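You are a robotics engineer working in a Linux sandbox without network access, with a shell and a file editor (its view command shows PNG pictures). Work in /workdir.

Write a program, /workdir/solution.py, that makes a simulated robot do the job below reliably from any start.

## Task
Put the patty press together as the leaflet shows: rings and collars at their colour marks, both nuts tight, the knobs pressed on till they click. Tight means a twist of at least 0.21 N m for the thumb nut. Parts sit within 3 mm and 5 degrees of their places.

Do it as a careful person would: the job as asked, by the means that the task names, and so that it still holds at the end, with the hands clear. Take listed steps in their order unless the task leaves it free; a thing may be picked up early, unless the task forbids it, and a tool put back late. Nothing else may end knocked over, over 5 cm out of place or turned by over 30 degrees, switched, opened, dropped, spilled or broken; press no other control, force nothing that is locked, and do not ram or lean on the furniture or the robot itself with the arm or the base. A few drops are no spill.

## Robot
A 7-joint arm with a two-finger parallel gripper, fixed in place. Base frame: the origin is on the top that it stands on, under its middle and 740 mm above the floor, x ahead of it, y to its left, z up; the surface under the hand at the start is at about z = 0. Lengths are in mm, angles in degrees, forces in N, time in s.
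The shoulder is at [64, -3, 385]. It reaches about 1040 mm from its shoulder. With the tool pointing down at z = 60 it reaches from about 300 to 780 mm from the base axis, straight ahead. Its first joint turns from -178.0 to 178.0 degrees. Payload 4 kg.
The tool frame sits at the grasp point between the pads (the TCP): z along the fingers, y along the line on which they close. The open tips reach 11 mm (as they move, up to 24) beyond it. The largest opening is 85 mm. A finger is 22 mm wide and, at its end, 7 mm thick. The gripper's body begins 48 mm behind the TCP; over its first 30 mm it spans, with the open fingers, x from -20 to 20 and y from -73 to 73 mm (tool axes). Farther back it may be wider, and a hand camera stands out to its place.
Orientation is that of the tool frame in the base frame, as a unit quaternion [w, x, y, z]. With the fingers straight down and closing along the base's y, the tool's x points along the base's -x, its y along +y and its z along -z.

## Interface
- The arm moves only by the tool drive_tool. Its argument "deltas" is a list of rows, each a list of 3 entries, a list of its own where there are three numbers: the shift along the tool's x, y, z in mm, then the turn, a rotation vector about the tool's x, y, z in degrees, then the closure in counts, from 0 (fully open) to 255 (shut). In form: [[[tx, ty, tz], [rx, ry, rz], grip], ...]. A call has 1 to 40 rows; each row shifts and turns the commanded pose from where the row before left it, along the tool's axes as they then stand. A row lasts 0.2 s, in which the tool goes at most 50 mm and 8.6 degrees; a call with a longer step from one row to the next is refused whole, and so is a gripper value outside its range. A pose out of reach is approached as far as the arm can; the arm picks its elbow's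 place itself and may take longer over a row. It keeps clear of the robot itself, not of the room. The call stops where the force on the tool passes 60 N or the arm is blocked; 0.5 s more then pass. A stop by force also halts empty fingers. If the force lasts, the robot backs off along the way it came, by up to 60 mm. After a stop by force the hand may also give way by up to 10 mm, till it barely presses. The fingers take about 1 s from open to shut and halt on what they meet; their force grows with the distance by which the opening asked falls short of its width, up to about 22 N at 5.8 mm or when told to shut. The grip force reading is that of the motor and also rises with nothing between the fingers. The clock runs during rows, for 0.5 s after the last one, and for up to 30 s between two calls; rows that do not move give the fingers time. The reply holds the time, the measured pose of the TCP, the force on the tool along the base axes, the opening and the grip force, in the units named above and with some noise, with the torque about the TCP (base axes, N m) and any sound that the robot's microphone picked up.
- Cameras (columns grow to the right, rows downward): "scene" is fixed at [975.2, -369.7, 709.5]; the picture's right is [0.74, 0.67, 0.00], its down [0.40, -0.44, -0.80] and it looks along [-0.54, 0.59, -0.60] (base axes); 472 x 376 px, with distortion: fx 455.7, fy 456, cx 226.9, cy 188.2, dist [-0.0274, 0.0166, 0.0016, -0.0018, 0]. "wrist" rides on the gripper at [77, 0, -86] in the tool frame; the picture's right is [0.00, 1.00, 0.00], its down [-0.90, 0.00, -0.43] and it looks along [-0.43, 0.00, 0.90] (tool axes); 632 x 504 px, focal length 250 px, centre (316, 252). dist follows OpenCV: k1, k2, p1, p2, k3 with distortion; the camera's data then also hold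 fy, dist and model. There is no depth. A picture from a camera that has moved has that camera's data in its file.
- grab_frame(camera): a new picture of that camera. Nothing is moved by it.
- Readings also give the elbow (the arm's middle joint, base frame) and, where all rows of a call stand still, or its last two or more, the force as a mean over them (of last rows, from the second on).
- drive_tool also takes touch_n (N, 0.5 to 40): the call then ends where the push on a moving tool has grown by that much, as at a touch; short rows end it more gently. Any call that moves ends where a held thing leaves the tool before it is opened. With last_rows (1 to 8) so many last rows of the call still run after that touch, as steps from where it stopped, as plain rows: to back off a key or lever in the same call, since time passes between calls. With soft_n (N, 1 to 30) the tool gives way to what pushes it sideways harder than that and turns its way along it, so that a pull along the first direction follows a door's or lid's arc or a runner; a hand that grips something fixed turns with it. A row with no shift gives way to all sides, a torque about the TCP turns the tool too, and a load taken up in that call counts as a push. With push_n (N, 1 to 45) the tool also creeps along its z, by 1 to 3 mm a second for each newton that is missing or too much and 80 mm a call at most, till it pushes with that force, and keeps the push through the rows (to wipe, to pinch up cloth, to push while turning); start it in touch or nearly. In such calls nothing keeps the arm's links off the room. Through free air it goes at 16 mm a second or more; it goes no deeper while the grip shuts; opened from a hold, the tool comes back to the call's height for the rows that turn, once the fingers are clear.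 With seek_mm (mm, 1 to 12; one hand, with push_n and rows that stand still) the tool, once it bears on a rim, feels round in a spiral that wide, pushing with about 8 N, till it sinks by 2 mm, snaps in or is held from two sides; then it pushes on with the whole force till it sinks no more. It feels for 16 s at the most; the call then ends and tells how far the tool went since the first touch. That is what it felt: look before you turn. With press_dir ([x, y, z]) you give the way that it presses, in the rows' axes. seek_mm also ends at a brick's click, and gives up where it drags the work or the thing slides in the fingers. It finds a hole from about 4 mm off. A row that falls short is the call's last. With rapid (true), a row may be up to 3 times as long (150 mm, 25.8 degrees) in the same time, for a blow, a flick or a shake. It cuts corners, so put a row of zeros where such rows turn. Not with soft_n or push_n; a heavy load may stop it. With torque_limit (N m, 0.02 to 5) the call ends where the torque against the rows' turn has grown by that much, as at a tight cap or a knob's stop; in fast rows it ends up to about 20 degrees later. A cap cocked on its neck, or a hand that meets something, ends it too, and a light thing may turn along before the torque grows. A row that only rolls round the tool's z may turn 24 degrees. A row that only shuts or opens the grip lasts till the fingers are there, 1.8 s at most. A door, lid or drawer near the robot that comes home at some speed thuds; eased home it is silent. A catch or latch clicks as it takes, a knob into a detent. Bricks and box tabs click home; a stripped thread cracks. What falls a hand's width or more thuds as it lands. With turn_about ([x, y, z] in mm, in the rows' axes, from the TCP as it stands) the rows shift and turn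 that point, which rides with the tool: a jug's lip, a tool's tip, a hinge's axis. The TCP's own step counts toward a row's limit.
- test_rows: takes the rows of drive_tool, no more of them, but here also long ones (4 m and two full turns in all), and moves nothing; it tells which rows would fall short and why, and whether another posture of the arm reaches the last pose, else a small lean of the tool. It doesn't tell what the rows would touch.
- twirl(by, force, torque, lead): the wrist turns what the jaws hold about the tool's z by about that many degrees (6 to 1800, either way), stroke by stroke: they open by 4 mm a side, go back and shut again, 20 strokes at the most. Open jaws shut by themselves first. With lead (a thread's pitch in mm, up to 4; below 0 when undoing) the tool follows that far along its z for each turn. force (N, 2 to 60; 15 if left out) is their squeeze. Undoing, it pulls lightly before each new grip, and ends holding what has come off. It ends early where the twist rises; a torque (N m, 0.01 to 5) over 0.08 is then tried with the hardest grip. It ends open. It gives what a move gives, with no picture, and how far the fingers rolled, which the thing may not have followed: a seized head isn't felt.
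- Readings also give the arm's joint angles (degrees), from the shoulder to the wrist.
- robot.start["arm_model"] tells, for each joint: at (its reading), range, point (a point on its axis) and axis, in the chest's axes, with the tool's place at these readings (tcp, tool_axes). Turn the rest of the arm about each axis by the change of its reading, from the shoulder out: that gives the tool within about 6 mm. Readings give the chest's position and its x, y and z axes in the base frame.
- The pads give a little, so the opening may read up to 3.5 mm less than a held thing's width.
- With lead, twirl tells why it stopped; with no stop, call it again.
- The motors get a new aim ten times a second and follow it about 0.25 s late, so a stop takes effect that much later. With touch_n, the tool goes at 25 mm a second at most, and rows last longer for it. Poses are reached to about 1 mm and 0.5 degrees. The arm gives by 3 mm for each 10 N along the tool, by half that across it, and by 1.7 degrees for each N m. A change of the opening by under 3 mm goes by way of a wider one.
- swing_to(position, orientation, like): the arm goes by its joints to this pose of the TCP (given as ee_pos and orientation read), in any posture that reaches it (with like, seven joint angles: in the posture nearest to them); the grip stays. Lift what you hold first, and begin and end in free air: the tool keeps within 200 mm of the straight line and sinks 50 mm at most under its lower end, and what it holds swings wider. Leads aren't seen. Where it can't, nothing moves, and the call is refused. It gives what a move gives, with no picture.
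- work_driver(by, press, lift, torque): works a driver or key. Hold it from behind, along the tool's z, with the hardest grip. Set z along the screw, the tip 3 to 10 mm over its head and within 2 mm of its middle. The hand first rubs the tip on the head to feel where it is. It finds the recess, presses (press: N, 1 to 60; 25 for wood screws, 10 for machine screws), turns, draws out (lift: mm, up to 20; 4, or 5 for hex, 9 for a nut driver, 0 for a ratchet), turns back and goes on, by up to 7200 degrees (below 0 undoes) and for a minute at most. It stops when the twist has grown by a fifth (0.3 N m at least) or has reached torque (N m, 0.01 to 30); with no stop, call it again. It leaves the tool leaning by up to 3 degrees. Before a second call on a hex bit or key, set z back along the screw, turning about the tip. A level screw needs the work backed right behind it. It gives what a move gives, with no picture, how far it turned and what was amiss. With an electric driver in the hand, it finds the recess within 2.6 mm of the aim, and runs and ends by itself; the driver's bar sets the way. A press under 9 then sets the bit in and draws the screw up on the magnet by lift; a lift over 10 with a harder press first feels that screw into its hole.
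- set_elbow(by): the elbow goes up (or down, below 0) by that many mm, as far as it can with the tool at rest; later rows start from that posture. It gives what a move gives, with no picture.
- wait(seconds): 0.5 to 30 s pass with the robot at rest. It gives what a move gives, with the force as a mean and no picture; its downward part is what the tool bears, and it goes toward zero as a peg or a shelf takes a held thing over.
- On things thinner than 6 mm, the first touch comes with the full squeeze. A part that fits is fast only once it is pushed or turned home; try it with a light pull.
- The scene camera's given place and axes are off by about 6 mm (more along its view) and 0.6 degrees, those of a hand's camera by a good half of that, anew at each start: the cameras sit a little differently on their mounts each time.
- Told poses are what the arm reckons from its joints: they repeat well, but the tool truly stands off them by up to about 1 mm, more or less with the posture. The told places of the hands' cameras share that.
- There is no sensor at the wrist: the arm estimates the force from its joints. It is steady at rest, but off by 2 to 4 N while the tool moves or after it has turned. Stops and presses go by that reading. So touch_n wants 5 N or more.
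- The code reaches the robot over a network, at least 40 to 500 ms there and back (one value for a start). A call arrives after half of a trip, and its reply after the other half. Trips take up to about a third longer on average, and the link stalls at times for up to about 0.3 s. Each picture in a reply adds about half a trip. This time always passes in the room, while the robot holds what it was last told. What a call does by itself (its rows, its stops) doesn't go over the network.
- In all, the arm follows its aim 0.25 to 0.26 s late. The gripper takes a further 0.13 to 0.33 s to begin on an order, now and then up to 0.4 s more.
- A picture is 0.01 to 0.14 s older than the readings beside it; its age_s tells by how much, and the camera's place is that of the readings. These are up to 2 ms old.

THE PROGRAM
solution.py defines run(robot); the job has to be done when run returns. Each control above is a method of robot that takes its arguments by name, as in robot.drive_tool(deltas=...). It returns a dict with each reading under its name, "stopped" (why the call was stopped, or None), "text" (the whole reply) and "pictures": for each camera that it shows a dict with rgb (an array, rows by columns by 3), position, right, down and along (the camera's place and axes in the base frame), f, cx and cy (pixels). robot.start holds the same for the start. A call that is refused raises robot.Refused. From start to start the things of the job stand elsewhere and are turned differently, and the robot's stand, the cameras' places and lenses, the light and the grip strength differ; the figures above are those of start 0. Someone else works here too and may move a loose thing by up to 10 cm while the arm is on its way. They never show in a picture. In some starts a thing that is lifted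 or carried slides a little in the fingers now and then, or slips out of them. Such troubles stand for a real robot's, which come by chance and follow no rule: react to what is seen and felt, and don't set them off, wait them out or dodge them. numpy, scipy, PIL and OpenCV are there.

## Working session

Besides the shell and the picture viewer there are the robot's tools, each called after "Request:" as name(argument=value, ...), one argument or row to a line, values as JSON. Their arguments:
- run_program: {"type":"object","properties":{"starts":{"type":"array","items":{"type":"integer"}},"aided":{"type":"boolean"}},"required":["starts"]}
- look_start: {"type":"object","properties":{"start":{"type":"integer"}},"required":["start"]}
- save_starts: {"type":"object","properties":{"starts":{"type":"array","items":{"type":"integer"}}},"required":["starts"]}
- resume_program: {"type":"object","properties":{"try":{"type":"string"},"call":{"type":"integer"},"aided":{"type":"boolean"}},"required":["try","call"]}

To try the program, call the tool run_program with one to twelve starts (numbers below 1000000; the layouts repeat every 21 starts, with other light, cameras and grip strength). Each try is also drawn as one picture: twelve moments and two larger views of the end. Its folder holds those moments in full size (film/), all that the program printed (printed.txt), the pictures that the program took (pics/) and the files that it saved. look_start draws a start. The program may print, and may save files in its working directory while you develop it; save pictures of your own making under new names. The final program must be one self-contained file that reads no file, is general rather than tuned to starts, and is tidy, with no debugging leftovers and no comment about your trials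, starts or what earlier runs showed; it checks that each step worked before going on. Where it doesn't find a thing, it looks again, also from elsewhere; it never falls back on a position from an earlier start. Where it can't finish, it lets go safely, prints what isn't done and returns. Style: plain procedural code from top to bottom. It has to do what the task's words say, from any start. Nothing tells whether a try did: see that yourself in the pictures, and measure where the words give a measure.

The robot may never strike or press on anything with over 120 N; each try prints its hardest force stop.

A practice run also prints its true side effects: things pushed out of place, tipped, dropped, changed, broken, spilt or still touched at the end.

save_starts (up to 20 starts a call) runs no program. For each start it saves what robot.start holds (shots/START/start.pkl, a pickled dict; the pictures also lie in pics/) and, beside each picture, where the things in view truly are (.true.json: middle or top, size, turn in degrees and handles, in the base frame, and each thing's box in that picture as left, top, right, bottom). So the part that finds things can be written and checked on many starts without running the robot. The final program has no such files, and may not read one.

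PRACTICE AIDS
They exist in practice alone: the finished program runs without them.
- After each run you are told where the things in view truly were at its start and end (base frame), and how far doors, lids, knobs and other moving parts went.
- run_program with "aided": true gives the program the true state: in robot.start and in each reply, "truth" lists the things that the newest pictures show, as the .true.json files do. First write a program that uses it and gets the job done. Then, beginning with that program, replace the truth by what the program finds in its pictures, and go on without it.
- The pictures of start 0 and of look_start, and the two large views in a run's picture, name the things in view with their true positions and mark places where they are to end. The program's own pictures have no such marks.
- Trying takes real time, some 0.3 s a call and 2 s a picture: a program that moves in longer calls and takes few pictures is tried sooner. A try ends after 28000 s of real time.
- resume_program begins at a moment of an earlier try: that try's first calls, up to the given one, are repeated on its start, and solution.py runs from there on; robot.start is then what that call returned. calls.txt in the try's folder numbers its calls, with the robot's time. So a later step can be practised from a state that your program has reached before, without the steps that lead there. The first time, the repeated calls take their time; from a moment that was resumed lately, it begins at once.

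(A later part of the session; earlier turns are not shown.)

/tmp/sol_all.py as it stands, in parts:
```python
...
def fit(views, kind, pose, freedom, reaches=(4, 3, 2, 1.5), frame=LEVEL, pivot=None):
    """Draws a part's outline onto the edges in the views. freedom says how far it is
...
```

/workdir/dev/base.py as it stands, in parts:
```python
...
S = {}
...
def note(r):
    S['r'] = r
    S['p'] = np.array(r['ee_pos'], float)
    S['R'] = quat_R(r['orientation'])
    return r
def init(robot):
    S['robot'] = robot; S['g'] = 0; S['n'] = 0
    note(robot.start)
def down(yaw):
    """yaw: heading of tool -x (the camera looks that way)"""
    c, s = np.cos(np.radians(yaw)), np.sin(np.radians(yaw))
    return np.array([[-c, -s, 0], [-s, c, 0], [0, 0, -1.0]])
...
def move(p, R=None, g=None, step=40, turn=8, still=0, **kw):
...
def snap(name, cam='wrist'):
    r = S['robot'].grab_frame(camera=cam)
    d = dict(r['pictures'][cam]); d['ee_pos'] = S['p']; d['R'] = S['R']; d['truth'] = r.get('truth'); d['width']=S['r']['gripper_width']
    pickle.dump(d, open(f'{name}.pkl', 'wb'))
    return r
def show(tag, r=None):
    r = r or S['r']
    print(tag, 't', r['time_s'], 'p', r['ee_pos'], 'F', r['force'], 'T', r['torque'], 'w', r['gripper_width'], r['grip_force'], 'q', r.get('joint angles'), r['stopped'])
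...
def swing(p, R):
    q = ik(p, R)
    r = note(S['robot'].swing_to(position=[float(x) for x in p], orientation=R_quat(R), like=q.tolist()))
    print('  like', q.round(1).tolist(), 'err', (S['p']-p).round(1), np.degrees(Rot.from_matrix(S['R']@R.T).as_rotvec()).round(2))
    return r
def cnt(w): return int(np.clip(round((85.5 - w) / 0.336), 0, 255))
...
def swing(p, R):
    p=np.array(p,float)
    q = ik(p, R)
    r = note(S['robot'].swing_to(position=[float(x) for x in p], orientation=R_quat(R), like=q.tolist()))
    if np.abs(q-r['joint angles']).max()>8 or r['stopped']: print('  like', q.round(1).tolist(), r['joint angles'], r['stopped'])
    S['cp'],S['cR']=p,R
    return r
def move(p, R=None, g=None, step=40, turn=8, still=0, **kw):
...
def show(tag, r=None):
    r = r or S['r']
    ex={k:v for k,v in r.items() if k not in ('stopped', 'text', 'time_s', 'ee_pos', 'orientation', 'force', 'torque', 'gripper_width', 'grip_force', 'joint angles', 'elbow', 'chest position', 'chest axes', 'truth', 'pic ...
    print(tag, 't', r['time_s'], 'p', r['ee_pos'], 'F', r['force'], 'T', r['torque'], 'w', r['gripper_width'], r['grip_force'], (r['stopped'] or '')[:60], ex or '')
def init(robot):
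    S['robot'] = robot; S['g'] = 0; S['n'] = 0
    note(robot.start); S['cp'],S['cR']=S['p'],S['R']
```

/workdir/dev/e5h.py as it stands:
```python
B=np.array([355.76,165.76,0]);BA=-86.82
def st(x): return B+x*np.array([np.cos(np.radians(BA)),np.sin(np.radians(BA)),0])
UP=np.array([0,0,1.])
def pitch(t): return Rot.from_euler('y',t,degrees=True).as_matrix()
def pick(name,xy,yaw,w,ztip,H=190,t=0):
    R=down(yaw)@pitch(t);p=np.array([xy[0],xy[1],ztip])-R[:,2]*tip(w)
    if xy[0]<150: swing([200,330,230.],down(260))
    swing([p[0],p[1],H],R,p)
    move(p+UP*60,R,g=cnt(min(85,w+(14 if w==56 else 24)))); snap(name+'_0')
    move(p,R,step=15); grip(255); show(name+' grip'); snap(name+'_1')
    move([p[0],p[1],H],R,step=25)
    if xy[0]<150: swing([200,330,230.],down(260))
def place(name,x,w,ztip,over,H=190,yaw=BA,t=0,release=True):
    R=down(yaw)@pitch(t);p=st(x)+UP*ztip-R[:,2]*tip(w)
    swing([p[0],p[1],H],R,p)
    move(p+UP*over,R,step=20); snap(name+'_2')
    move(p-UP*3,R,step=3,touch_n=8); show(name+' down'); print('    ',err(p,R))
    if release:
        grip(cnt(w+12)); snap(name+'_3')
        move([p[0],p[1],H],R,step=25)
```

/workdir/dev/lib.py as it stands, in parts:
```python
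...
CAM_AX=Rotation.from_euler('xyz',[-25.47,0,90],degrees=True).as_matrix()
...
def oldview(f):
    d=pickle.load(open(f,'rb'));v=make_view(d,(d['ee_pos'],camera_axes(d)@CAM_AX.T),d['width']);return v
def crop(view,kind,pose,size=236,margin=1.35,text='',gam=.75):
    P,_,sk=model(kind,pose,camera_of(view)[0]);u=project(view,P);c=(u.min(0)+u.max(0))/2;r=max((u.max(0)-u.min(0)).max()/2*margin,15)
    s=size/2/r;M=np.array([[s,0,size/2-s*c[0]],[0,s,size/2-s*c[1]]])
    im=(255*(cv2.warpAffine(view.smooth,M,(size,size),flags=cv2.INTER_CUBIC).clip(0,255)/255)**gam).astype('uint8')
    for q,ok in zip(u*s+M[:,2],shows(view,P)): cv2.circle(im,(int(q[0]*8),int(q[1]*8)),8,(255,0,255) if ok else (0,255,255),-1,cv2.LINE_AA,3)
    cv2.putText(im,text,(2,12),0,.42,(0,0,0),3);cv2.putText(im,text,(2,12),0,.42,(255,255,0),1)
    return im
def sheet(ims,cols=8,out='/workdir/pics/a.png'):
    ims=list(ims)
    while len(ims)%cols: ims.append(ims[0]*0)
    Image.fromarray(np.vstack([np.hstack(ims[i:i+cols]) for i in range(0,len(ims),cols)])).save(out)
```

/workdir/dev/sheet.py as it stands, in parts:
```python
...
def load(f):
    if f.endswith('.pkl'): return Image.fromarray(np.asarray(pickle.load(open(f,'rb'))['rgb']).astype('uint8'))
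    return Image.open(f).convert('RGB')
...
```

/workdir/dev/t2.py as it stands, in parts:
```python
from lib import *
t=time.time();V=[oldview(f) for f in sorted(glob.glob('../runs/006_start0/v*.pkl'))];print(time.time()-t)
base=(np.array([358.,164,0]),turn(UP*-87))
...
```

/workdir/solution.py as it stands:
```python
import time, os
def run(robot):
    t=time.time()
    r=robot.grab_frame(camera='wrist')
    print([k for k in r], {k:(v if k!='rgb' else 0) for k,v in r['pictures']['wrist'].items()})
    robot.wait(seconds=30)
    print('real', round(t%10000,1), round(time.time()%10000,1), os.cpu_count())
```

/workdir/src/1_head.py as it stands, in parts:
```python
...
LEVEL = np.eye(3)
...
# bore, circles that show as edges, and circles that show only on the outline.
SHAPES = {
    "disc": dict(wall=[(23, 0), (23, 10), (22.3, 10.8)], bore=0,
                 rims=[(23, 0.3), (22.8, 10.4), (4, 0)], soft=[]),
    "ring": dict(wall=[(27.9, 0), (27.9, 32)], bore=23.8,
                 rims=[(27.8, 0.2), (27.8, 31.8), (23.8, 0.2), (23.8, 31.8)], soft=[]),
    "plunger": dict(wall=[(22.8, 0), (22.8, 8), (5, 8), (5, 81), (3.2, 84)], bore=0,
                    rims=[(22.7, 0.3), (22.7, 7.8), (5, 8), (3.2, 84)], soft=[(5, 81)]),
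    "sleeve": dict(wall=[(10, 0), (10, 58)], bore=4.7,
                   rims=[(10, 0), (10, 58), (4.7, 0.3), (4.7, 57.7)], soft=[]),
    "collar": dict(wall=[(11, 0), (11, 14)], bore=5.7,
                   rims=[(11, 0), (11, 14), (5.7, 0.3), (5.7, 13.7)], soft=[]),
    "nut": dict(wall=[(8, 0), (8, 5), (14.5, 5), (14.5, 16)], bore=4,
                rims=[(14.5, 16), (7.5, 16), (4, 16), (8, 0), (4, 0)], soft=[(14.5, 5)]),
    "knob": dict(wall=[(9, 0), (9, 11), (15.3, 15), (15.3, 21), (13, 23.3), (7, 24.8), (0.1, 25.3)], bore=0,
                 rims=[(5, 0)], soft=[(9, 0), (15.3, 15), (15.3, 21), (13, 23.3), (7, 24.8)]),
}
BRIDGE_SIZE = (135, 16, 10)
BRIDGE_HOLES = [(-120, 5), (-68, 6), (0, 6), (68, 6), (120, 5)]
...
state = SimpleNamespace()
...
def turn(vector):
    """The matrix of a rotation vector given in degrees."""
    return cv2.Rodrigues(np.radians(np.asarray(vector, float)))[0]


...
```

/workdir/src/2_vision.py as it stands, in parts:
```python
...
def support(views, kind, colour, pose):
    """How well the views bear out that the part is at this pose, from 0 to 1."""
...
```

Request:
run_program(
  starts=[0,1,2,3,4,5,6,7],
)

```text
start 0: the program ran to its end; ended at 31 s after 2 calls; force stops 0; side effects: none; picture: runs/011_start0/film.png
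truly, at the start (base frame, mm): press base middle [356.0, 166.0, 49.0], turned -87.0 degrees; red mould ring middle [139.0, 271.0, 24.0], turned -1.0 degrees; press plunger middle [-166.0, 359.0, 42.0], turned -4.0 degrees; red stem collar middle [610.0, 160.0, 15.0], turned 124.0 degrees; mould disc middle [245.0, 118.0, 6.0], turned 39.0 degrees; yellow mould ring middle [-52.0, 270.0, 24.0], turned 0.0 degrees; press plunger middle [-39.0, 347.0, 50.0], turned 130.0 degrees; yellow stem collar middle [657.0, 194.0, 15.0], turned 75.0 degrees; mould disc middle [52.0, 389.0, 14.0], turned -82.0 degrees; green mould ring middle [46.0, 272.0, 24.0], turned -114.0 degrees; press plunger middle [366.0, 350.0, 42.0], turned -177.0 degrees; green stem collar middle [563.0, 132.0, 15.0], turned 2.0 degrees; spacer sleeve middle [447.0, 373.0, 29.0], turned -168.0 degrees; spacer sleeve middle [795.0, 130.0, 29.0], turned 76.0 degrees; press bridge middle [725.0, 275.0, 25.0], turned 90.0 degrees; plunger knob middle [528.0, 209.0, 21.0], turned -107.0 degrees
truly, at the end (base frame, mm): press base middle [356.0, 166.0, 49.0], turned -87.0 degrees; red mould ring middle [139.0, 271.0, 24.0], turned -1.0 degrees; press plunger middle [-166.0, 359.0, 42.0], turned -4.0 degrees; red stem collar middle [610.0, 160.0, 15.0], turned 124.0 degrees; mould disc middle [245.0, 118.0, 6.0], turned 39.0 degrees; yellow mould ring middle [-52.0, 270.0, 24.0], turned 0.0 degrees; press plunger middle [-39.0, 347.0, 50.0], turned 130.0 degrees; yellow stem collar middle [657.0, 194.0, 15.0], turned 75.0 degrees; mould disc middle [52.0, 389.0, 14.0], turned -82.0 degrees; green mould ring middle [46.0, 272.0, 24.0], turned -114.0 degrees; press plunger middle [366.0, 350.0, 42.0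], turned -177.0 degrees; green stem collar middle [563.0, 132.0, 15.0], turned 2.0 degrees; spacer sleeve middle [447.0, 373.0, 29.0], turned -168.0 degrees; spacer sleeve middle [795.0, 130.0, 29.0], turned 76.0 degrees; press bridge middle [725.0, 275.0, 25.0], turned 90.0 degrees; plunger knob middle [528.0, 209.0, 21.0], turned -107.0 degrees
['stopped', 'text', 'taken', 'pictures'] {'position': array([244.7, 414.7, 400.5]), 'right': array([ 0.0011,  1.    , -0.0011]), 'down': array([ 9.024e-01, -4.000e-04,  4.308e-01]), 'along': array([ 0.4308, -0.0015, -0.9024]), 'f': 249.6, 'cx': 316.0, 'cy': 252.0, 'age_s': 0.091, 'rgb': 0}
real 8578.6 8592.9 2

start 1: the program ran to its end; ended at 31 s after 2 calls; force stops 0; side effects: none; picture: runs/011_start1/film.png
truly, at the start (base frame, mm): press base middle [335.0, 355.0, 49.0], turned 0.0 degrees; press plunger middle [-170.0, 434.0, 42.0], turned 140.0 degrees; red stem collar middle [607.0, 170.0, 11.0], turned 138.0 degrees; mould disc middle [279.0, 211.0, 6.0], turned -16.0 degrees; yellow mould ring middle [-56.0, 292.0, 24.0], turned 115.0 degrees; yellow stem collar middle [652.0, 242.0, 15.0], turned 15.0 degrees; mould disc middle [266.0, 120.0, 6.0], turned -57.0 degrees; press plunger middle [58.0, 437.0, 50.0], turned 45.0 degrees; green stem collar middle [462.0, 190.0, 7.0], turned -174.0 degrees; spacer sleeve middle [350.0, 166.0, 29.0], turned -75.0 degrees; spacer sleeve middle [415.0, 243.0, 29.0], turned 136.0 degrees; press bridge middle [730.0, 331.0, 25.0], turned 93.0 degrees; plunger knob middle [519.0, 280.0, 21.0], turned 142.0 degrees; plunger knob middle [603.0, 289.0, 21.0], turned 3.0 degrees; plunger knob middle [664.0, 292.0, 21.0], turned 3.0 degrees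; thumb nut middle [565.0, 366.0, 16.0], turned 92.0 degrees
truly, at the end (base frame, mm): press base middle [335.0, 355.0, 49.0], turned 0.0 degrees; press plunger middle [-170.0, 434.0, 42.0], turned 140.0 degrees; red stem collar middle [607.0, 170.0, 11.0], turned 138.0 degrees; mould disc middle [279.0, 211.0, 6.0], turned -16.0 degrees; yellow mould ring middle [-56.0, 292.0, 24.0], turned 115.0 degrees; yellow stem collar middle [652.0, 242.0, 15.0], turned 15.0 degrees; mould disc middle [266.0, 120.0, 6.0], turned -57.0 degrees; press plunger middle [58.0, 437.0, 50.0], turned 45.0 degrees; green stem collar middle [462.0, 190.0, 7.0], turned -174.0 degrees; spacer sleeve middle [350.0, 166.0, 29.0], turned -75.0 degrees; spacer sleeve middle [415.0, 243.0, 29.0], turned 136.0 degrees; press bridge middle [730.0, 331.0, 25.0], turned 93.0 degrees; plunger knob middle [519.0, 280.0, 21.0], turned 142.0 degrees; plunger knob middle [603.0, 289.0, 21.0], turned 3.0 degrees; plunger knob middle [664.0, 292.0, 21.0], turned 3.0 degrees; thumb nut middle [565.0, 366.0, 16.0], turned 92.0 degrees
['stopped', 'text', 'taken', 'pictures'] {'position': array([419.2,   1.6, 412. ]), 'right': array([4.5e-03, 1.0e+00, 6.0e-04]), 'down': array([ 0.9019, -0.0043,  0.432 ]), 'along': array([ 0.432 , -0.0014, -0.9019]), 'f': 249.6, 'cx': 316.0, 'cy': 252.0, 'age_s': 0.122, 'rgb': 0}
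real 8578.5 8593.5 2

start 2: the program ran to its end; ended at 31 s after 2 calls; force stops 0; side effects: none; picture: runs/011_start2/film.png
truly, at the start (base frame, mm): press base middle [488.0, 14.0, 49.0], turned -45.0 degrees; mould disc middle [138.0, 383.0, 6.0], turned -67.0 degrees; red mould ring middle [341.0, 16.0, 16.0], turned 29.0 degrees; press plunger middle [220.0, 377.0, 47.0], turned 96.0 degrees; red stem collar middle [591.0, -266.0, 15.0], turned -18.0 degrees; mould disc middle [352.0, 299.0, 14.0], turned -45.0 degrees; yellow mould ring middle [189.0, 263.0, 24.0], turned -45.0 degrees; press plunger middle [297.0, 119.0, 50.0], turned -112.0 degrees; yellow stem collar middle [584.0, -326.0, 15.0], turned -111.0 degrees; mould disc middle [350.0, -129.0, 6.0], turned -51.0 degrees; green mould ring middle [351.0, 191.0, 24.0], turned -126.0 degrees; press plunger middle [260.0, 290.0, 50.0], turned -122.0 degrees; green stem collar middle [465.0, -184.0, 7.0], turned -156.0 degrees; spacer sleeve middle [466.0, -262.0, 29.0], turned -28.0 degrees; spacer sleeve middle [651.0, -28.0, 29.0], turned 33.0 degrees; press bridge middle [743.0, -283.0, 25.0], turned 45.0 degrees
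truly, at the end (base frame, mm): press base middle [488.0, 14.0, 49.0], turned -45.0 degrees; mould disc middle [138.0, 383.0, 6.0], turned -67.0 degrees; red mould ring middle [341.0, 16.0, 16.0], turned 29.0 degrees; press plunger middle [220.0, 377.0, 47.0], turned 96.0 degrees; red stem collar middle [591.0, -266.0, 15.0], turned -18.0 degrees; mould disc middle [352.0, 299.0, 14.0], turned -45.0 degrees; yellow mould ring middle [189.0, 263.0, 24.0], turned -45.0 degrees; press plunger middle [297.0, 119.0, 50.0], turned -112.0 degrees; yellow stem collar middle [584.0, -326.0, 15.0], turned -111.0 degrees; mould disc middle [350.0, -129.0, 6.0], turned -51.0 degrees; green mould ring middle [351.0, 191.0, 24.0], turned -126.0 degrees; press plunger middle [260.0, 290.0, 50.0], turned -122.0 degrees; green stem collar middle [465.0, -184.0, 7.0], turned -156.0 degrees; spacer sleeve middle [466.0, -262.0, 29.0], turned -28.0 degrees; spacer sleeve middle [651.0, -28.0, 29.0], turned 33.0 degrees; press bridge middle [743.0, -283.0, 25.0], turned 45.0 degrees
['stopped', 'text', 'taken', 'pictures'] {'position': array([466.3, -23.2, 429.8]), 'right': array([1.0e-04, 1.0e+00, 1.6e-03]), 'down': array([ 9.030e-01, -8.000e-04,  4.298e-01]), 'along': array([ 0.4298,  0.0014, -0.903 ]), 'f': 249.6, 'cx': 316.0, 'cy': 252.0, 'age_s': 0.021, 'rgb': 0}
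real 8578.2 8593.5 2

start 3: the program ran to its end; ended at 31 s after 2 calls; force stops 0; side effects: none; picture: runs/011_start3/film.png
truly, at the start (base frame, mm): press base middle [335.0, 355.0, 49.0], turned 0.0 degrees; mould disc middle [346.0, 161.0, 6.0], turned -158.0 degrees; red mould ring middle [122.0, 320.0, 24.0], turned 0.0 degrees; press plunger middle [-54.0, 463.0, 50.0], turned -89.0 degrees; red stem collar middle [593.0, 220.0, 15.0], turned 0.0 degrees; mould disc middle [-151.0, 359.0, 6.0], turned 132.0 degrees; yellow mould ring middle [-52.0, 320.0, 24.0], turned 0.0 degrees; press plunger middle [45.0, 402.0, 50.0], turned -125.0 degrees; yellow stem collar middle [644.0, 245.0, 15.0], turned 155.0 degrees; mould disc middle [252.0, 254.0, 6.0], turned 14.0 degrees; green mould ring middle [35.0, 320.0, 24.0], turned 0.0 degrees; press plunger middle [160.0, 425.0, 50.0], turned -15.0 degrees; green stem collar middle [497.0, 246.0, 11.0], turned -76.0 degrees; spacer sleeve middle [439.0, 164.0, 29.0], turned 4.0 degrees; spacer sleeve middle [801.0, 168.0, 29.0], turned -48.0 degrees; press bridge middle [725.0, 325.0, 25.0], turned 90.0 degrees
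truly, at the end (base frame, mm): press base middle [335.0, 355.0, 49.0], turned 0.0 degrees; mould disc middle [346.0, 161.0, 6.0], turned -158.0 degrees; red mould ring middle [122.0, 320.0, 24.0], turned 0.0 degrees; press plunger middle [-54.0, 463.0, 50.0], turned -89.0 degrees; red stem collar middle [593.0, 220.0, 15.0], turned 0.0 degrees; mould disc middle [-151.0, 359.0, 6.0], turned 132.0 degrees; yellow mould ring middle [-52.0, 320.0, 24.0], turned 0.0 degrees; press plunger middle [45.0, 402.0, 50.0], turned -125.0 degrees; yellow stem collar middle [644.0, 245.0, 15.0], turned 155.0 degrees; mould disc middle [252.0, 254.0, 6.0], turned 14.0 degrees; green mould ring middle [35.0, 320.0, 24.0], turned 0.0 degrees; press plunger middle [160.0, 425.0, 50.0], turned -15.0 degrees; green stem collar middle [497.0, 246.0, 11.0], turned -76.0 degrees; spacer sleeve middle [439.0, 164.0, 29.0], turned 4.0 degrees; spacer sleeve middle [801.0, 168.0, 29.0], turned -48.0 degrees; press bridge middle [725.0, 325.0, 25.0], turned 90.0 degrees
['stopped', 'text', 'taken', 'pictures'] {'position': array([465.9,  38.3, 397.1]), 'right': array([-3.0e-04,  1.0e+00,  1.2e-03]), 'down': array([ 9.016e-01, -3.000e-04,  4.326e-01]), 'along': array([ 0.4326,  0.0012, -0.9016]), 'f': 249.6, 'cx': 316.0, 'cy': 252.0, 'age_s': 0.078, 'rgb': 0}
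real 8596.8 8608.0 2

start 4: the program ran to its end; ended at 31 s after 2 calls; force stops 0; side effects: none; picture: runs/011_start4/film.png
truly, at the start (base frame, mm): press base middle [331.0, 250.0, 49.0], turned 91.0 degrees; mould disc middle [-25.0, 410.0, 14.0], turned 86.0 degrees; red mould ring middle [108.0, 295.0, 24.0], turned 30.0 degrees; press plunger middle [-221.0, 389.0, 42.0], turned 25.0 degrees; red stem collar middle [520.0, 122.0, 11.0], turned -111.0 degrees; mould disc middle [208.0, 371.0, 6.0], turned -28.0 degrees; yellow mould ring middle [-155.0, 268.0, 23.0], turned -10.0 degrees; press plunger middle [269.0, 61.0, 42.0], turned -30.0 degrees; yellow stem collar middle [580.0, 144.0, 15.0], turned -75.0 degrees; green mould ring middle [-35.0, 317.0, 24.0], turned 105.0 degrees; press plunger middle [89.0, 403.0, 50.0], turned -17.0 degrees; green stem collar middle [421.0, 208.0, 7.0], turned 127.0 degrees; spacer sleeve middle [597.0, -17.0, 29.0], turned 89.0 degrees; spacer sleeve middle [430.0, 98.0, 29.0], turned 153.0 degrees; press bridge middle [675.0, 275.0, 25.0], turned 90.0 degrees; plunger knob middle [477.0, 228.0, 21.0], turned 92.0 degrees
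truly, at the end (base frame, mm): press base middle [331.0, 250.0, 49.0], turned 91.0 degrees; mould disc middle [-25.0, 410.0, 14.0], turned 86.0 degrees; red mould ring middle [108.0, 295.0, 24.0], turned 30.0 degrees; press plunger middle [-221.0, 389.0, 42.0], turned 25.0 degrees; red stem collar middle [520.0, 122.0, 11.0], turned -111.0 degrees; mould disc middle [208.0, 371.0, 6.0], turned -28.0 degrees; yellow mould ring middle [-155.0, 268.0, 23.0], turned -10.0 degrees; press plunger middle [269.0, 61.0, 42.0], turned -30.0 degrees; yellow stem collar middle [580.0, 144.0, 15.0], turned -75.0 degrees; green mould ring middle [-35.0, 317.0, 24.0], turned 105.0 degrees; press plunger middle [89.0, 403.0, 50.0], turned -17.0 degrees; green stem collar middle [421.0, 208.0, 7.0], turned 127.0 degrees; spacer sleeve middle [597.0, -17.0, 29.0], turned 89.0 degrees; spacer sleeve middle [430.0, 98.0, 29.0], turned 153.0 degrees; press bridge middle [675.0, 275.0, 25.0], turned 90.0 degrees; plunger knob middle [477.0, 228.0, 21.0], turned 92.0 degrees
['stopped', 'text', 'taken', 'pictures'] {'position': array([222.5, 389.5, 352.8]), 'right': array([-1.e-03,  1.e+00,  9.e-04]), 'down': array([9.025e-01, 5.000e-04, 4.307e-01]), 'along': array([ 0.4307,  0.0013, -0.9025]), 'f': 249.6, 'cx': 316.0, 'cy': 252.0, 'age_s': 0.033, 'rgb': 0}
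real 8596.8 8607.8 2

start 5: the program ran to its end; ended at 31 s after 2 calls; force stops 0; side effects: none; picture: runs/011_start5/film.png
truly, at the start (base frame, mm): press base middle [335.0, 355.0, 49.0], turned 0.0 degrees; mould disc middle [50.0, 290.0, 14.0], turned 90.0 degrees; red mould ring middle [135.0, 353.0, 24.0], turned -27.0 degrees; press plunger middle [-68.0, 393.0, 50.0], turned -118.0 degrees; red stem collar middle [593.0, 244.0, 15.0], turned -129.0 degrees; mould disc middle [219.0, 249.0, 6.0], turned -26.0 degrees; yellow mould ring middle [-193.0, 299.0, 16.0], turned 153.0 degrees; press plunger middle [58.0, 464.0, 50.0], turned -157.0 degrees; yellow stem collar middle [633.0, 182.0, 15.0], turned -129.0 degrees; mould disc middle [209.0, 129.0, 6.0], turned -91.0 degrees; green mould ring middle [28.0, 378.0, 24.0], turned 119.0 degrees; press plunger middle [369.0, 147.0, 42.0], turned 178.0 degrees; green stem collar middle [553.0, 236.0, 15.0], turned 88.0 degrees; spacer sleeve middle [327.0, 198.0, 29.0], turned -80.0 degrees; spacer sleeve middle [423.0, 213.0, 29.0], turned -124.0 degrees; press bridge middle [725.0, 325.0, 25.0], turned 90.0 degrees
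truly, at the end (base frame, mm): press base middle [335.0, 355.0, 49.0], turned 0.0 degrees; mould disc middle [50.0, 290.0, 14.0], turned 90.0 degrees; red mould ring middle [135.0, 353.0, 24.0], turned -27.0 degrees; press plunger middle [-68.0, 393.0, 50.0], turned -118.0 degrees; red stem collar middle [593.0, 244.0, 15.0], turned -129.0 degrees; mould disc middle [219.0, 249.0, 6.0], turned -26.0 degrees; yellow mould ring middle [-193.0, 299.0, 16.0], turned 153.0 degrees; press plunger middle [58.0, 464.0, 50.0], turned -157.0 degrees; yellow stem collar middle [633.0, 182.0, 15.0], turned -129.0 degrees; mould disc middle [209.0, 129.0, 6.0], turned -91.0 degrees; green mould ring middle [28.0, 378.0, 24.0], turned 119.0 degrees; press plunger middle [369.0, 147.0, 42.0], turned 178.0 degrees; green stem collar middle [553.0, 236.0, 15.0], turned 88.0 degrees; spacer sleeve middle [327.0, 198.0, 29.0], turned -80.0 degrees; spacer sleeve middle [423.0, 213.0, 29.0], turned -124.0 degrees; press bridge middle [725.0, 325.0, 25.0], turned 90.0 degrees
['stopped', 'text', 'taken', 'pictures'] {'position': array([461.2, -70.7, 368.3]), 'right': array([0.001 , 1.    , 0.0012]), 'down': array([ 0.9029, -0.0015,  0.4299]), 'along': array([ 4.299e-01,  6.000e-04, -9.029e-01]), 'f': 249.6, 'cx': 316.0, 'cy': 252.0, 'age_s': 0.027, 'rgb': 0}
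real 8597.9 8609.7 2

start 6: the program ran to its end; ended at 31 s after 2 calls; force stops 0; side effects: none; picture: runs/011_start6/film.png
truly, at the start (base frame, mm): press base middle [258.0, 281.0, 49.0], turned -92.0 degrees; red mould ring middle [87.0, 296.0, 24.0], turned -115.0 degrees; press plunger middle [-78.0, 417.0, 50.0], turned -131.0 degrees; red stem collar middle [566.0, 251.0, 15.0], turned -178.0 degrees; mould disc middle [94.0, 387.0, 14.0], turned 45.0 degrees; yellow mould ring middle [-102.0, 304.0, 24.0], turned 0.0 degrees; press plunger middle [12.0, 388.0, 50.0], turned 21.0 degrees; yellow stem collar middle [604.0, 236.0, 15.0], turned -69.0 degrees; mould disc middle [-193.0, 260.0, 6.0], turned -70.0 degrees; green mould ring middle [-8.0, 309.0, 24.0], turned 107.0 degrees; press plunger middle [-196.0, 435.0, 42.0], turned 71.0 degrees; green stem collar middle [491.0, 231.0, 15.0], turned 40.0 degrees; spacer sleeve middle [538.0, 407.0, 37.0], turned -151.0 degrees; spacer sleeve middle [420.0, 244.0, 29.0], turned -170.0 degrees; press bridge middle [675.0, 325.0, 25.0], turned 90.0 degrees; plunger knob middle [485.0, 290.0, 21.0], turned 0.0 degrees
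truly, at the end (base frame, mm): press base middle [258.0, 281.0, 49.0], turned -92.0 degrees; red mould ring middle [87.0, 296.0, 24.0], turned -115.0 degrees; press plunger middle [-78.0, 417.0, 50.0], turned -131.0 degrees; red stem collar middle [566.0, 251.0, 15.0], turned -178.0 degrees; mould disc middle [94.0, 387.0, 14.0], turned 45.0 degrees; yellow mould ring middle [-102.0, 304.0, 24.0], turned 0.0 degrees; press plunger middle [12.0, 388.0, 50.0], turned 21.0 degrees; yellow stem collar middle [604.0, 236.0, 15.0], turned -69.0 degrees; mould disc middle [-193.0, 260.0, 6.0], turned -70.0 degrees; green mould ring middle [-8.0, 309.0, 24.0], turned 107.0 degrees; press plunger middle [-196.0, 435.0, 42.0], turned 71.0 degrees; green stem collar middle [491.0, 231.0, 15.0], turned 40.0 degrees; spacer sleeve middle [538.0, 407.0, 37.0], turned -151.0 degrees; spacer sleeve middle [420.0, 244.0, 29.0], turned -170.0 degrees; press bridge middle [675.0, 325.0, 25.0], turned 90.0 degrees; plunger knob middle [485.0, 290.0, 21.0], turned 0.0 degrees
['stopped', 'text', 'taken', 'pictures'] {'position': array([349.6, 285.6, 424.6]), 'right': array([0.0017, 1.    , 0.0011]), 'down': array([ 0.9028, -0.002 ,  0.4302]), 'along': array([ 4.302e-01,  2.000e-04, -9.028e-01]), 'f': 249.6, 'cx': 316.0, 'cy': 252.0, 'age_s': 0.044, 'rgb': 0}
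real 8578.5 8593.8 2

start 7: the program ran to its end; ended at 31 s after 2 calls; force stops 0; side effects: none; picture: runs/011_start7/film.png
truly, at the start (base frame, mm): press base middle [351.0, 262.0, 49.0], turned 84.0 degrees; mould disc middle [-219.0, 450.0, 6.0], turned -39.0 degrees; red mould ring middle [100.0, 294.0, 24.0], turned 171.0 degrees; press plunger middle [-49.0, 444.0, 50.0], turned -43.0 degrees; red stem collar middle [552.0, 167.0, 7.0], turned 134.0 degrees; mould disc middle [185.0, 235.0, 6.0], turned -136.0 degrees; yellow mould ring middle [-165.0, 330.0, 21.0], turned 106.0 degrees; press plunger middle [73.0, 388.0, 50.0], turned -31.0 degrees; yellow stem collar middle [632.0, 195.0, 15.0], turned -16.0 degrees; mould disc middle [169.0, 386.0, 6.0], turned -103.0 degrees; green mould ring middle [-30.0, 329.0, 24.0], turned 179.0 degrees; press plunger middle [185.0, 95.0, 42.0], turned 171.0 degrees; green stem collar middle [485.0, 220.0, 15.0], turned 0.0 degrees; spacer sleeve middle [567.0, 570.0, 29.0], turned 19.0 degrees; spacer sleeve middle [763.0, 374.0, 29.0], turned 41.0 degrees; press bridge middle [675.0, 325.0, 25.0], turned 90.0 degrees
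truly, at the end (base frame, mm): press base middle [351.0, 262.0, 49.0], turned 84.0 degrees; mould disc middle [-219.0, 450.0, 6.0], turned -39.0 degrees; red mould ring middle [100.0, 294.0, 24.0], turned 171.0 degrees; press plunger middle [-49.0, 444.0, 50.0], turned -43.0 degrees; red stem collar middle [552.0, 167.0, 7.0], turned 134.0 degrees; mould disc middle [185.0, 235.0, 6.0], turned -136.0 degrees; yellow mould ring middle [-165.0, 330.0, 21.0], turned 106.0 degrees; press plunger middle [73.0, 388.0, 50.0], turned -31.0 degrees; yellow stem collar middle [632.0, 195.0, 15.0], turned -16.0 degrees; mould disc middle [169.0, 386.0, 6.0], turned -103.0 degrees; green mould ring middle [-30.0, 329.0, 24.0], turned 179.0 degrees; press plunger middle [185.0, 95.0, 42.0], turned 171.0 degrees; green stem collar middle [485.0, 220.0, 15.0], turned 0.0 degrees; spacer sleeve middle [567.0, 570.0, 29.0], turned 19.0 degrees; spacer sleeve middle [763.0, 374.0, 29.0], turned 41.0 degrees; press bridge middle [675.0, 325.0, 25.0], turned 90.0 degrees
['stopped', 'text', 'taken', 'pictures'] {'position': array([466.8, -20.7, 357.1]), 'right': array([1.e-03, 1.e+00, 3.e-04]), 'down': array([ 0.902 , -0.001 ,  0.4318]), 'along': array([ 4.318e-01, -2.000e-04, -9.020e-01]), 'f': 249.6, 'cx': 316.0, 'cy': 252.0, 'age_s': 0.036, 'rgb': 0}
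real 8598.2 8609.4 2
```

```bash
cd /workdir
cat > dev/e7.py <<'EOF'
def tw(name,**kw):
    r=note(S['robot'].twirl(**kw)); show(name); print('    ',r['stopped'],[l for l in r['text'].split('\n')[9:] if not l.startswith(('chest','hardest','stops so'))]); S['cp'],S['cR']=S['p'],S['R']; S['g']=cnt(r['gripper_width']); snap(name); print(r['joint angles'])
    return r
def roll(a,dz,g,step=24,**kw):
    n=int(np.ceil(abs(a)/step))
    r=note(S['robot'].drive_tool(deltas=[[[0,0,0],[0,0,0],g]]+[[[0,0,dz/n],[0,0,a/n],g]]*n,**kw))
    print('roll',round(a),r['time_s'],r['ee_pos'],r['force'],r['torque'][2],r['gripper_width'],r['grip_force'],np.round(r['joint angles']).astype(int).tolist(),r['stopped'],r.get('heard'))
    return r
def run(robot):
    init(robot); S['g']=cnt(S['r']['gripper_width'])
    for i,(xy,x) in enumerate((((539.5,309.6),-120),)):
        pick(f'nut{i}',xy,200,30,8+7,H=170)
        place(f'nut{i}',x,30,103,7,H=170,release=False)
        snap(f'nut{i}_3')
        for k in range(12):
            a=150-S['r']['joint angles'][6]
            if k==0:
                j=S['r']['joint angles'][6]; roll(10,0,255); sg=np.sign(S['r']['joint angles'][6]-j); print('sign',sg)
            a=150-sg*S['r']['joint angles'][6]
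            try: roll(a,1.25*a/360 if k==0 else 0,cnt(26))
            except robot.Refused as e: print(e); roll(a,0,cnt(26))
            snap(f'r{k}')
            roll(-300,0,cnt(39),step=24 if k<6 else 60,**({} if k<6 else dict(rapid=True)))
            note(robot.drive_tool(deltas=[[[0,0,1.25*a/360],[0,0,0],cnt(39)]]))
        for k in range(6):
            r=tw(f'tw{k}',by=1800,force=15,torque=0.3,lead=1.25)
            if r['strokes']<6: break
        tw('twa',by=90,force=15,torque=0.3,lead=1.25)
        tw('twb',by=90,force=15,torque=0.6,lead=1.25)
        move([S['p'][0],S['p'][1],180]); snap(f'nut{i}_4')
EOF
cat dev/base.py dev/arm0.py dev/e5h.py dev/e7.py > solution.py
```

```text
(no output)
```

Request:
resume_program(
  try="009_start0",
  call=183,
)

```text
start 0: the program crashed; ended at 437 s after 40 calls; force stops 0; side effects: pr nut0 is still touched; picture: runs/012_start0/film.png
truly, at the start (base frame, mm): press base middle [356.0, 166.0, 49.0], turned -87.0 degrees; red mould ring middle [139.0, 271.0, 24.0], turned -1.0 degrees; press plunger middle [-166.0, 359.0, 42.0], turned -4.0 degrees; red stem collar middle [610.0, 160.0, 15.0], turned 124.0 degrees; mould disc middle [245.0, 118.0, 6.0], turned 39.0 degrees; yellow mould ring middle [-52.0, 270.0, 24.0], turned 0.0 degrees; press plunger middle [-39.0, 347.0, 50.0], turned 130.0 degrees; yellow stem collar middle [657.0, 194.0, 15.0], turned 75.0 degrees; mould disc middle [52.0, 389.0, 14.0], turned -82.0 degrees; green mould ring middle [46.0, 272.0, 24.0], turned -114.0 degrees; press plunger middle [366.0, 350.0, 42.0], turned -177.0 degrees; green stem collar middle [563.0, 132.0, 15.0], turned 2.0 degrees; spacer sleeve middle [447.0, 373.0, 29.0], turned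 -168.0 degrees; spacer sleeve middle [795.0, 130.0, 29.0], turned 76.0 degrees; press bridge middle [725.0, 275.0, 25.0], turned 90.0 degrees; plunger knob middle [528.0, 209.0, 21.0], turned -107.0 degrees
truly, at the end (base frame, mm): press base middle [356.0, 166.0, 49.0], turned -87.0 degrees; red mould ring middle [353.0, 234.0, 30.0], turned 2.0 degrees; press plunger middle [361.0, 98.0, 63.0], turned 70.0 degrees; red stem collar middle [610.0, 160.0, 15.0], turned 124.0 degrees; yellow mould ring middle [357.0, 166.0, 30.0], turned 3.0 degrees; press plunger middle [357.0, 166.0, 67.0], turned 133.0 degrees; yellow stem collar middle [657.0, 194.0, 15.0], turned 75.0 degrees; green mould ring middle [360.0, 98.0, 30.0], turned -111.0 degrees; press plunger middle [353.0, 234.0, 67.0], turned -124.0 degrees; green stem collar middle [563.0, 132.0, 15.0], turned 2.0 degrees; spacer sleeve middle [350.0, 287.0, 43.0], turned -95.0 degrees; spacer sleeve middle [363.0, 46.0, 43.0], turned 159.0 degrees; press bridge middle [356.0, 166.0, 77.0], turned 93.0 degrees; plunger knob middle [528.0, 209.0, 21.0], turned -107.0 degrees; plunger knob middle [596.0, 240.0, 21.0], turned 0.0 degrees; plunger knob middle [656.0, 267.0, 21.0], turned -143.0 degrees

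roll 10 362.9 [348.7, 285.5, 123.9] [-0.5, 0.7, 0.1] 0.01 29.0 21.9 [46, 39, 1, 114, -1, 27, 40] None None
sign -1.0
roll 190 366.2 [349.3, 286.4, 123.1] [0.1, 0.3, -0.7] 0.11 29.0 9.1 [86, 59, 68, 116, -67, 59, -90] None None
roll -300 371.4 [349.1, 286.3, 123.4] [1.8, -2.6, -5.6] 0.14 38.9 0.1 [15, 49, -45, 113, 54, 41, 100] None None
roll 250 377.3 [349.3, 285.4, 121.3] [-1.3, 1.6, -3.3] 0.1 28.4 7.4 [62, 41, 26, 115, -34, 31, -69] None None
roll -300 382.8 [349.0, 285.4, 122.8] [4.3, -3.1, -7.3] 0.18 39.3 0.1 [6, 61, -64, 113, 69, 58, 139] None None
roll 289 388.8 [349.4, 285.5, 121.2] [-1.2, 0.1, 1.3] -0.07 28.7 8.4 [64, 41, 28, 115, -35, 32, -57] None None
roll -300 394.2 [348.9, 285.7, 122.2] [3.9, -2.2, -6.6] 0.18 39.3 0.1 [4, 64, -69, 113, 72, 62, 148] None None
roll 298 400.9 [349.5, 285.5, 119.2] [0.7, -0.9, 0.6] 0.1 28.7 8.2 [67, 43, 33, 115, -42, 34, -48] None None
roll -300 406.3 [349.4, 286.1, 120.7] [5.0, -2.6, -5.4] 0.22 39.3 0.1 [4, 66, -70, 113, 73, 64, 150] None None
roll 299 412.3 [349.2, 285.8, 118.3] [-3.4, 0.8, 1.4] 0.13 28.7 8.7 [64, 42, 29, 115, -37, 32, -51] None None
roll -300 417.7 [349.6, 285.9, 119.9] [4.8, -3.1, -5.1] 0.14 39.3 0.0 [4, 65, -69, 113, 72, 62, 151] None None
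roll 300 424.5 [349.3, 285.5, 116.9] [0.2, 1.2, -2.2] 0.13 28.7 7.8 [68, 44, 35, 116, -44, 34, -45] None None
roll -300 430.4 [348.8, 286.1, 118.6] [6.0, -2.5, -6.3] 0.17 39.3 0.1 [5, 64, -67, 113, 71, 61, 151] None None
roll 300 436.3 [349.5, 285.5, 116.6] [2.2, 2.7, 1.6] 0.12 28.7 8.4 [72, 46, 42, 116, -50, 38, -40] None None
Traceback (most recent call last):
  File "solution.py", line 204, in run
    roll(-300,0,cnt(39),step=24 if k<6 else 60,**({} if k<6 else dict(rapid=True)))
    ~~~~^^^^^^^^^^^^^^^^^^^^^^^^^^^^^^^^^^^^^^^^^^^^^^^^^^^^^^^^^^^^^^^^^^^^^^^^^^^
  File "solution.py", line 187, in roll
    r=note(S['robot'].drive_tool(deltas=[[[0,0,0],[0,0,0],g]]+[[[0,0,dz/n],[0,0,a/n],g]]*n,**kw))
           ~~~~~~~~~~~~~~~~~~~~~^^^^^^^^^^^^^^^^^^^^^^^^^^^^^^^^^^^^^^^^^^^^^^^^^^^^^^^^^^^^^^^^
Refused: row 2 steps farther than a row can; nothing moved
```

```bash
cd /workdir && python3 - <<'EOF'
import re
s=open('src/1_head.py').read()
a=s.index('SHAPES = {');b=s.index('BRIDGE_SIZE')
s=s[:a]+'''SHAPES = {
    "disc": dict(wall=[(23, 0), (23, 10), (22.3, 11)], bore=0,
                 rims=[(23, 0.3), (23, 10.2), (4, 0)], soft=[]),
    "ring": dict(wall=[(27.9, 0), (27.9, 32)], bore=23.9,
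                 rims=[(27.8, 0.2), (27.8, 31.8), (23.9, 0.2), (23.9, 31.8)], soft=[]),
    "plunger": dict(wall=[(23, 0), (23, 10), (5, 10), (5, 81), (3.2, 84)], bore=0,
                    rims=[(22.9, 0.3), (22.9, 9.8), (5, 10), (3.2, 84)], soft=[(5, 81)]),
    "sleeve": dict(wall=[(10, 0), (10, 58)], bore=4.5,
                   rims=[(10, 0), (10, 58), (4.5, 0.3), (4.5, 57.7)], soft=[]),
    "collar": dict(wall=[(11, 0), (11, 14)], bore=5.6,
                   rims=[(10.9, 0.2), (10.9, 13.8), (5.6, 0.3), (5.6, 13.7)], soft=[]),
    "nut": dict(wall=[(7.7, 0), (7.7, 6), (14.5, 6), (14.5, 15.3), (7.7, 16)], bore=4.2,
                rims=[(14.4, 15.4), (7.7, 16), (4.2, 15.7), (7.7, 0), (4.2, 0.3)], soft=[(14.5, 6)]),
    "knob": dict(wall=[(9.2, 0), (9.2, 10), (15.2, 13.5), (15.2, 21.5), (13.6, 23.5), (7, 25), (0.1, 25.3)], bore=0,
                 rims=[(5, 0)], soft=[(9.2, 0), (15.2, 13.5), (15.2, 21.5), (13.6, 23.5), (7, 25)]),
}
'''+s[b:]
open('src/1_head.py','w').write(s)
EOF
cd dev && cat > t3.py <<'EOF'
from lib import *
state.mount=(np.array([80.2,-3.4,-87.3]),turn([-.3,0,.2])@CAM_AX)
ims=[]
for f in ['nut0_2','nut0_3']+[f'r{k}' for k in range(7)]:
    v=oldview(f'../runs/012_start0/{f}.pkl')
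    best=max((fit([v],'nut',(np.array([349.1,285.6,z]),LEVEL),[.3,.3,5,0,0,0]) for z in range(82,112,3)),key=lambda p:support([v],'nut','black',p))
    print(f,v.tool[0],best[0],support([v],'nut','black',best));ims.append(crop(v,'nut',best,margin=2,text=f))
sheet(ims,5)
EOF
python3 t3.py; tail -5 ../runs/012_start0/calls.txt | cut -c1-200; sed -n 1,30p ../runs/009_start0/calls.txt | cut -c1-220
```

```text
nut0_2 [348.7 285.5 133.8] [348.98 285.56 103.04] 0.4525168182152324
nut0_3 [348.6 285.6 124.3] [349.   285.59  93.46] 0.4682523983626938
r0 [349.3 286.4 123.1] [349.19 285.6   92.83] 0.6170233184245348
r1 [349.3 285.4 121.3] [349.2  285.7   88.85] 0.6686339485201821
r2 [349.4 285.5 121.2] [349.22 285.72  87.6 ] 0.6304297803301188
r3 [349.5 285.5 119.2] [349.22 285.73  86.8 ] 0.5848752067659555
r4 [349.2 285.8 118.3] [349.24 285.75  85.28] 0.5912073867291562
r5 [349.3 285.5 116.9] [349.18 285.71  84.41] 0.6203221807976469
r6 [349.5 285.5 116.6] [349.3  285.77  83.54] 0.6227807200636281
218 424.6 s grab_frame
219 430.4 s drive_tool
220 431.3 s drive_tool
221 436.3 s drive_tool
222 436.5 s grab_frame
1 6.0 s swing_to
2 7.3 s drive_tool
3 7.5 s grab_frame
4 9.0 s drive_tool
5 11.1 s drive_tool
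6 11.2 s grab_frame
7 13.3 s drive_tool
8 15.6 s swing_to
9 17.6 s drive_tool
10 17.7 s grab_frame
11 19.8 s drive_tool
12 21.0 s drive_tool
13 21.1 s grab_frame
14 23.2 s drive_tool
15 25.7 s swing_to
16 28.0 s swing_to
17 29.4 s drive_tool
18 29.5 s grab_frame
19 31.0 s drive_tool
20 32.9 s drive_tool
21 33.0 s grab_frame
22 35.1 s drive_tool
23 37.4 s swing_to
24 40.5 s swing_to
25 42.5 s drive_tool
26 42.6 s grab_frame
27 44.7 s drive_tool
28 46.0 s drive_tool
29 46.1 s grab_frame
30 48.2 s drive_tool
```

View /workdir/pics/a.png

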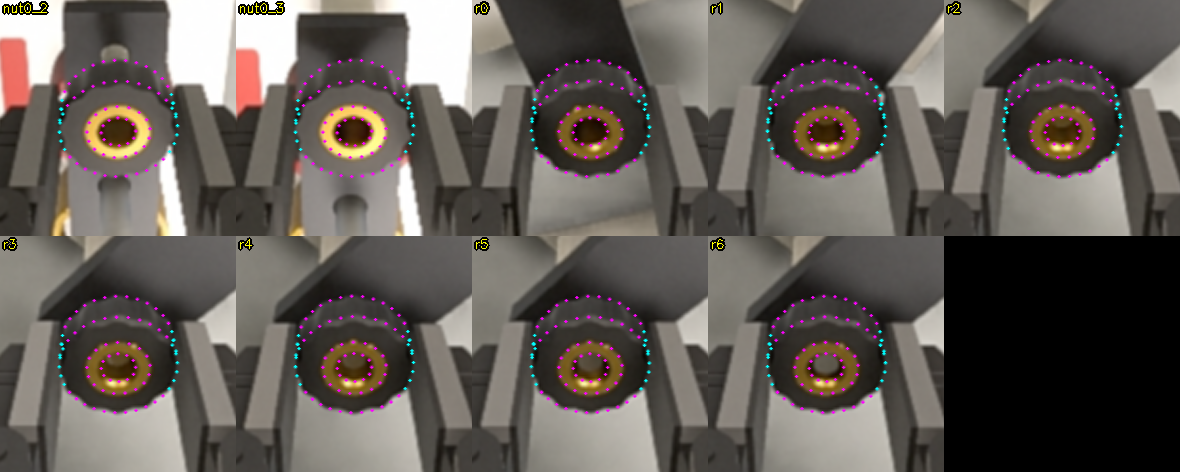

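```bash
cd /workdir
python3 - <<'EOF'
s=open('dev/e7.py').read()
s=s[:s.index('def run')]+'''def run(robot):
    init(robot); S['g']=cnt(S['r']['gripper_width'])
    roll(-150,0,cnt(39))
    tw('tw0',by=900,force=15,torque=0.3,lead=1.25)
    tw('twa',by=90,force=15,torque=0.3,lead=1.25)
    tw('twb',by=90,force=15,torque=0.6,lead=1.25)
    tw('twc',by=90,force=60,torque=0.26,lead=1.25)
    move([S['p'][0],S['p'][1],180]); snap('nut_4')
    for yaw in (225,315,135):
        swing([349,285,200],down(yaw)); show('sw'); print(S['r']['joint angles'])
'''
open('dev/e7.py','w').write(s)
EOF
cat dev/base.py dev/arm0.py dev/e5h.py dev/e7.py > solution.py
```

```text
(no output)
```

Request:
resume_program(
  try="012_start0",
  call=222,
)

```text
start 0: the program ran to its end; ended at 558 s after 14 calls; force stops 0; side effects: none; picture: runs/013_start0/film.png
truly, at the start (base frame, mm): press base middle [356.0, 166.0, 49.0], turned -87.0 degrees; red mould ring middle [139.0, 271.0, 24.0], turned -1.0 degrees; press plunger middle [-166.0, 359.0, 42.0], turned -4.0 degrees; red stem collar middle [610.0, 160.0, 15.0], turned 124.0 degrees; mould disc middle [245.0, 118.0, 6.0], turned 39.0 degrees; yellow mould ring middle [-52.0, 270.0, 24.0], turned 0.0 degrees; press plunger middle [-39.0, 347.0, 50.0], turned 130.0 degrees; yellow stem collar middle [657.0, 194.0, 15.0], turned 75.0 degrees; mould disc middle [52.0, 389.0, 14.0], turned -82.0 degrees; green mould ring middle [46.0, 272.0, 24.0], turned -114.0 degrees; press plunger middle [366.0, 350.0, 42.0], turned -177.0 degrees; green stem collar middle [563.0, 132.0, 15.0], turned 2.0 degrees; spacer sleeve middle [447.0, 373.0, 29.0], turned -168.0 degrees; spacer sleeve middle [795.0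, 130.0, 29.0], turned 76.0 degrees; press bridge middle [725.0, 275.0, 25.0], turned 90.0 degrees; plunger knob middle [528.0, 209.0, 21.0], turned -107.0 degrees
truly, at the end (base frame, mm): press base middle [356.0, 166.0, 49.0], turned -87.0 degrees; red mould ring middle [353.0, 234.0, 30.0], turned 2.0 degrees; press plunger middle [361.0, 98.0, 63.0], turned 70.0 degrees; red stem collar middle [610.0, 160.0, 15.0], turned 124.0 degrees; yellow mould ring middle [357.0, 166.0, 30.0], turned 3.0 degrees; press plunger middle [357.0, 166.0, 67.0], turned 133.0 degrees; yellow stem collar middle [657.0, 194.0, 15.0], turned 75.0 degrees; green mould ring middle [360.0, 98.0, 30.0], turned -111.0 degrees; press plunger middle [353.0, 234.0, 67.0], turned -124.0 degrees; green stem collar middle [563.0, 132.0, 15.0], turned 2.0 degrees; spacer sleeve middle [350.0, 287.0, 43.0], turned -95.0 degrees; spacer sleeve middle [363.0, 46.0, 43.0], turned 159.0 degrees; press bridge middle [356.0, 166.0, 77.0], turned 93.0 degrees; plunger knob middle [528.0, 209.0, 21.0], turned -107.0 degrees; plunger knob middle [596.0, 240.0, 21.0], turned 0.0 degrees; plunger knob middle [656.0, 267.0, 21.0], turned -143.0 degrees
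roll -150 439.6 [349.1, 285.8, 117.6] [-0.4, 0.1, -1.4] -0.04 39.3 0.1 [40, 40, -7, 114, 11, 26, 53] None None
tw0 t 473.2 p [349.3, 285.7, 116.1] F [-1.3, -0.9, 0.3] T [-0.01, -0.22, -0.01] w 43.9 0.1 the twist at the wrist rose to the torque asked for {'fingers rolled': 422.0, 'strokes': 4}
     the twist at the wrist rose to the torque asked for ['elbow: [166.2, 280.0, 681.1]', 'fingers rolled: 422.0', 'strokes: 4', 'stopped: the twist at the wrist rose to the torque asked for']
[70.5, 44.7, 38.6, 115.7, -48.3, 36.6, -103.0]
twa t 497.8 p [349.6, 286.0, 116.4] F [0.1, -1.1, -2.4] T [0.0, 0.11, 0.13] w 43.9 0.0  {'fingers rolled': 90.0, 'strokes': 3}
     None ['elbow: [158.2, 288.0, 675.9]', 'fingers rolled: 90.0', 'strokes: 3']
[72.6, 45.7, 41.7, 115.7, -50.8, 38.2, -133.6]
twb t 512.6 p [349.4, 285.9, 116.4] F [1.6, -1.0, -1.7] T [-0.01, 0.52, 0.09] w 43.9 0.1  {'fingers rolled': 90.0, 'strokes': 2}
     None ['elbow: [145.0, 303.1, 664.1]', 'fingers rolled: 90.0', 'strokes: 2']
[75.6, 47.8, 46.8, 115.5, -54.3, 41.7, -160.0]
twc t 534.8 p [349.3, 286.1, 116.1] F [-0.7, 0.8, -1.5] T [-0.12, 0.0, 0.15] w 43.2 0.0 the twist at the wrist rose to the torque asked for {'fingers rolled': 2.0, 'strokes': 2}
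     the twist at the wrist rose to the torque asked for ['elbow: [178.0, 265.9, 689.1]', 'fingers rolled: 2.0', 'strokes: 2', 'stopped: the twist at the wrist rose to the torque asked for']
[67.4, 43.2, 33.2, 115.4, -42.4, 33.7, -116.1]
sw t 543.3 p [348.7, 284.8, 199.7] F [-3.0, 2.4, -0.3] T [-0.01, -0.5, 0.07] w 43.2 0.1  
[43.2, 29.3, -1.6, 111.1, 1.2, 39.6, -0.7]
sw t 548.6 p [348.9, 284.5, 200.0] F [1.3, 0.5, -1.4] T [-0.14, 0.46, 0.05] w 43.2 0.1  
[43.4, 29.3, -1.4, 111.1, 1.0, 39.6, 89.3]
sw t 558.4 p [348.8, 284.7, 199.6] F [-0.9, 0.4, 0.1] T [0.0, -0.31, 0.07] w 43.2 0.1  
[45.6, 29.2, 1.7, 111.3, -1.6, 39.5, -87.7]
```

```bash
cd /workdir
cd dev && python3 - <<'EOF'
from lib import *
fs=sorted(glob.glob('../runs/006_start0/v*.pkl'))
ims=[]
for i,f in enumerate(fs):
    d=pickle.load(open(f,'rb'));im=cv2.resize(d['rgb'],(237,189),interpolation=cv2.INTER_AREA).copy();cv2.putText(im,f"{i} {d['ee_pos'].round().astype(int)}",(2,184),0,.45,(255,255,0),1);ims.append(im)
sheet(ims,8)
EOF
```

```text
(no output)
```

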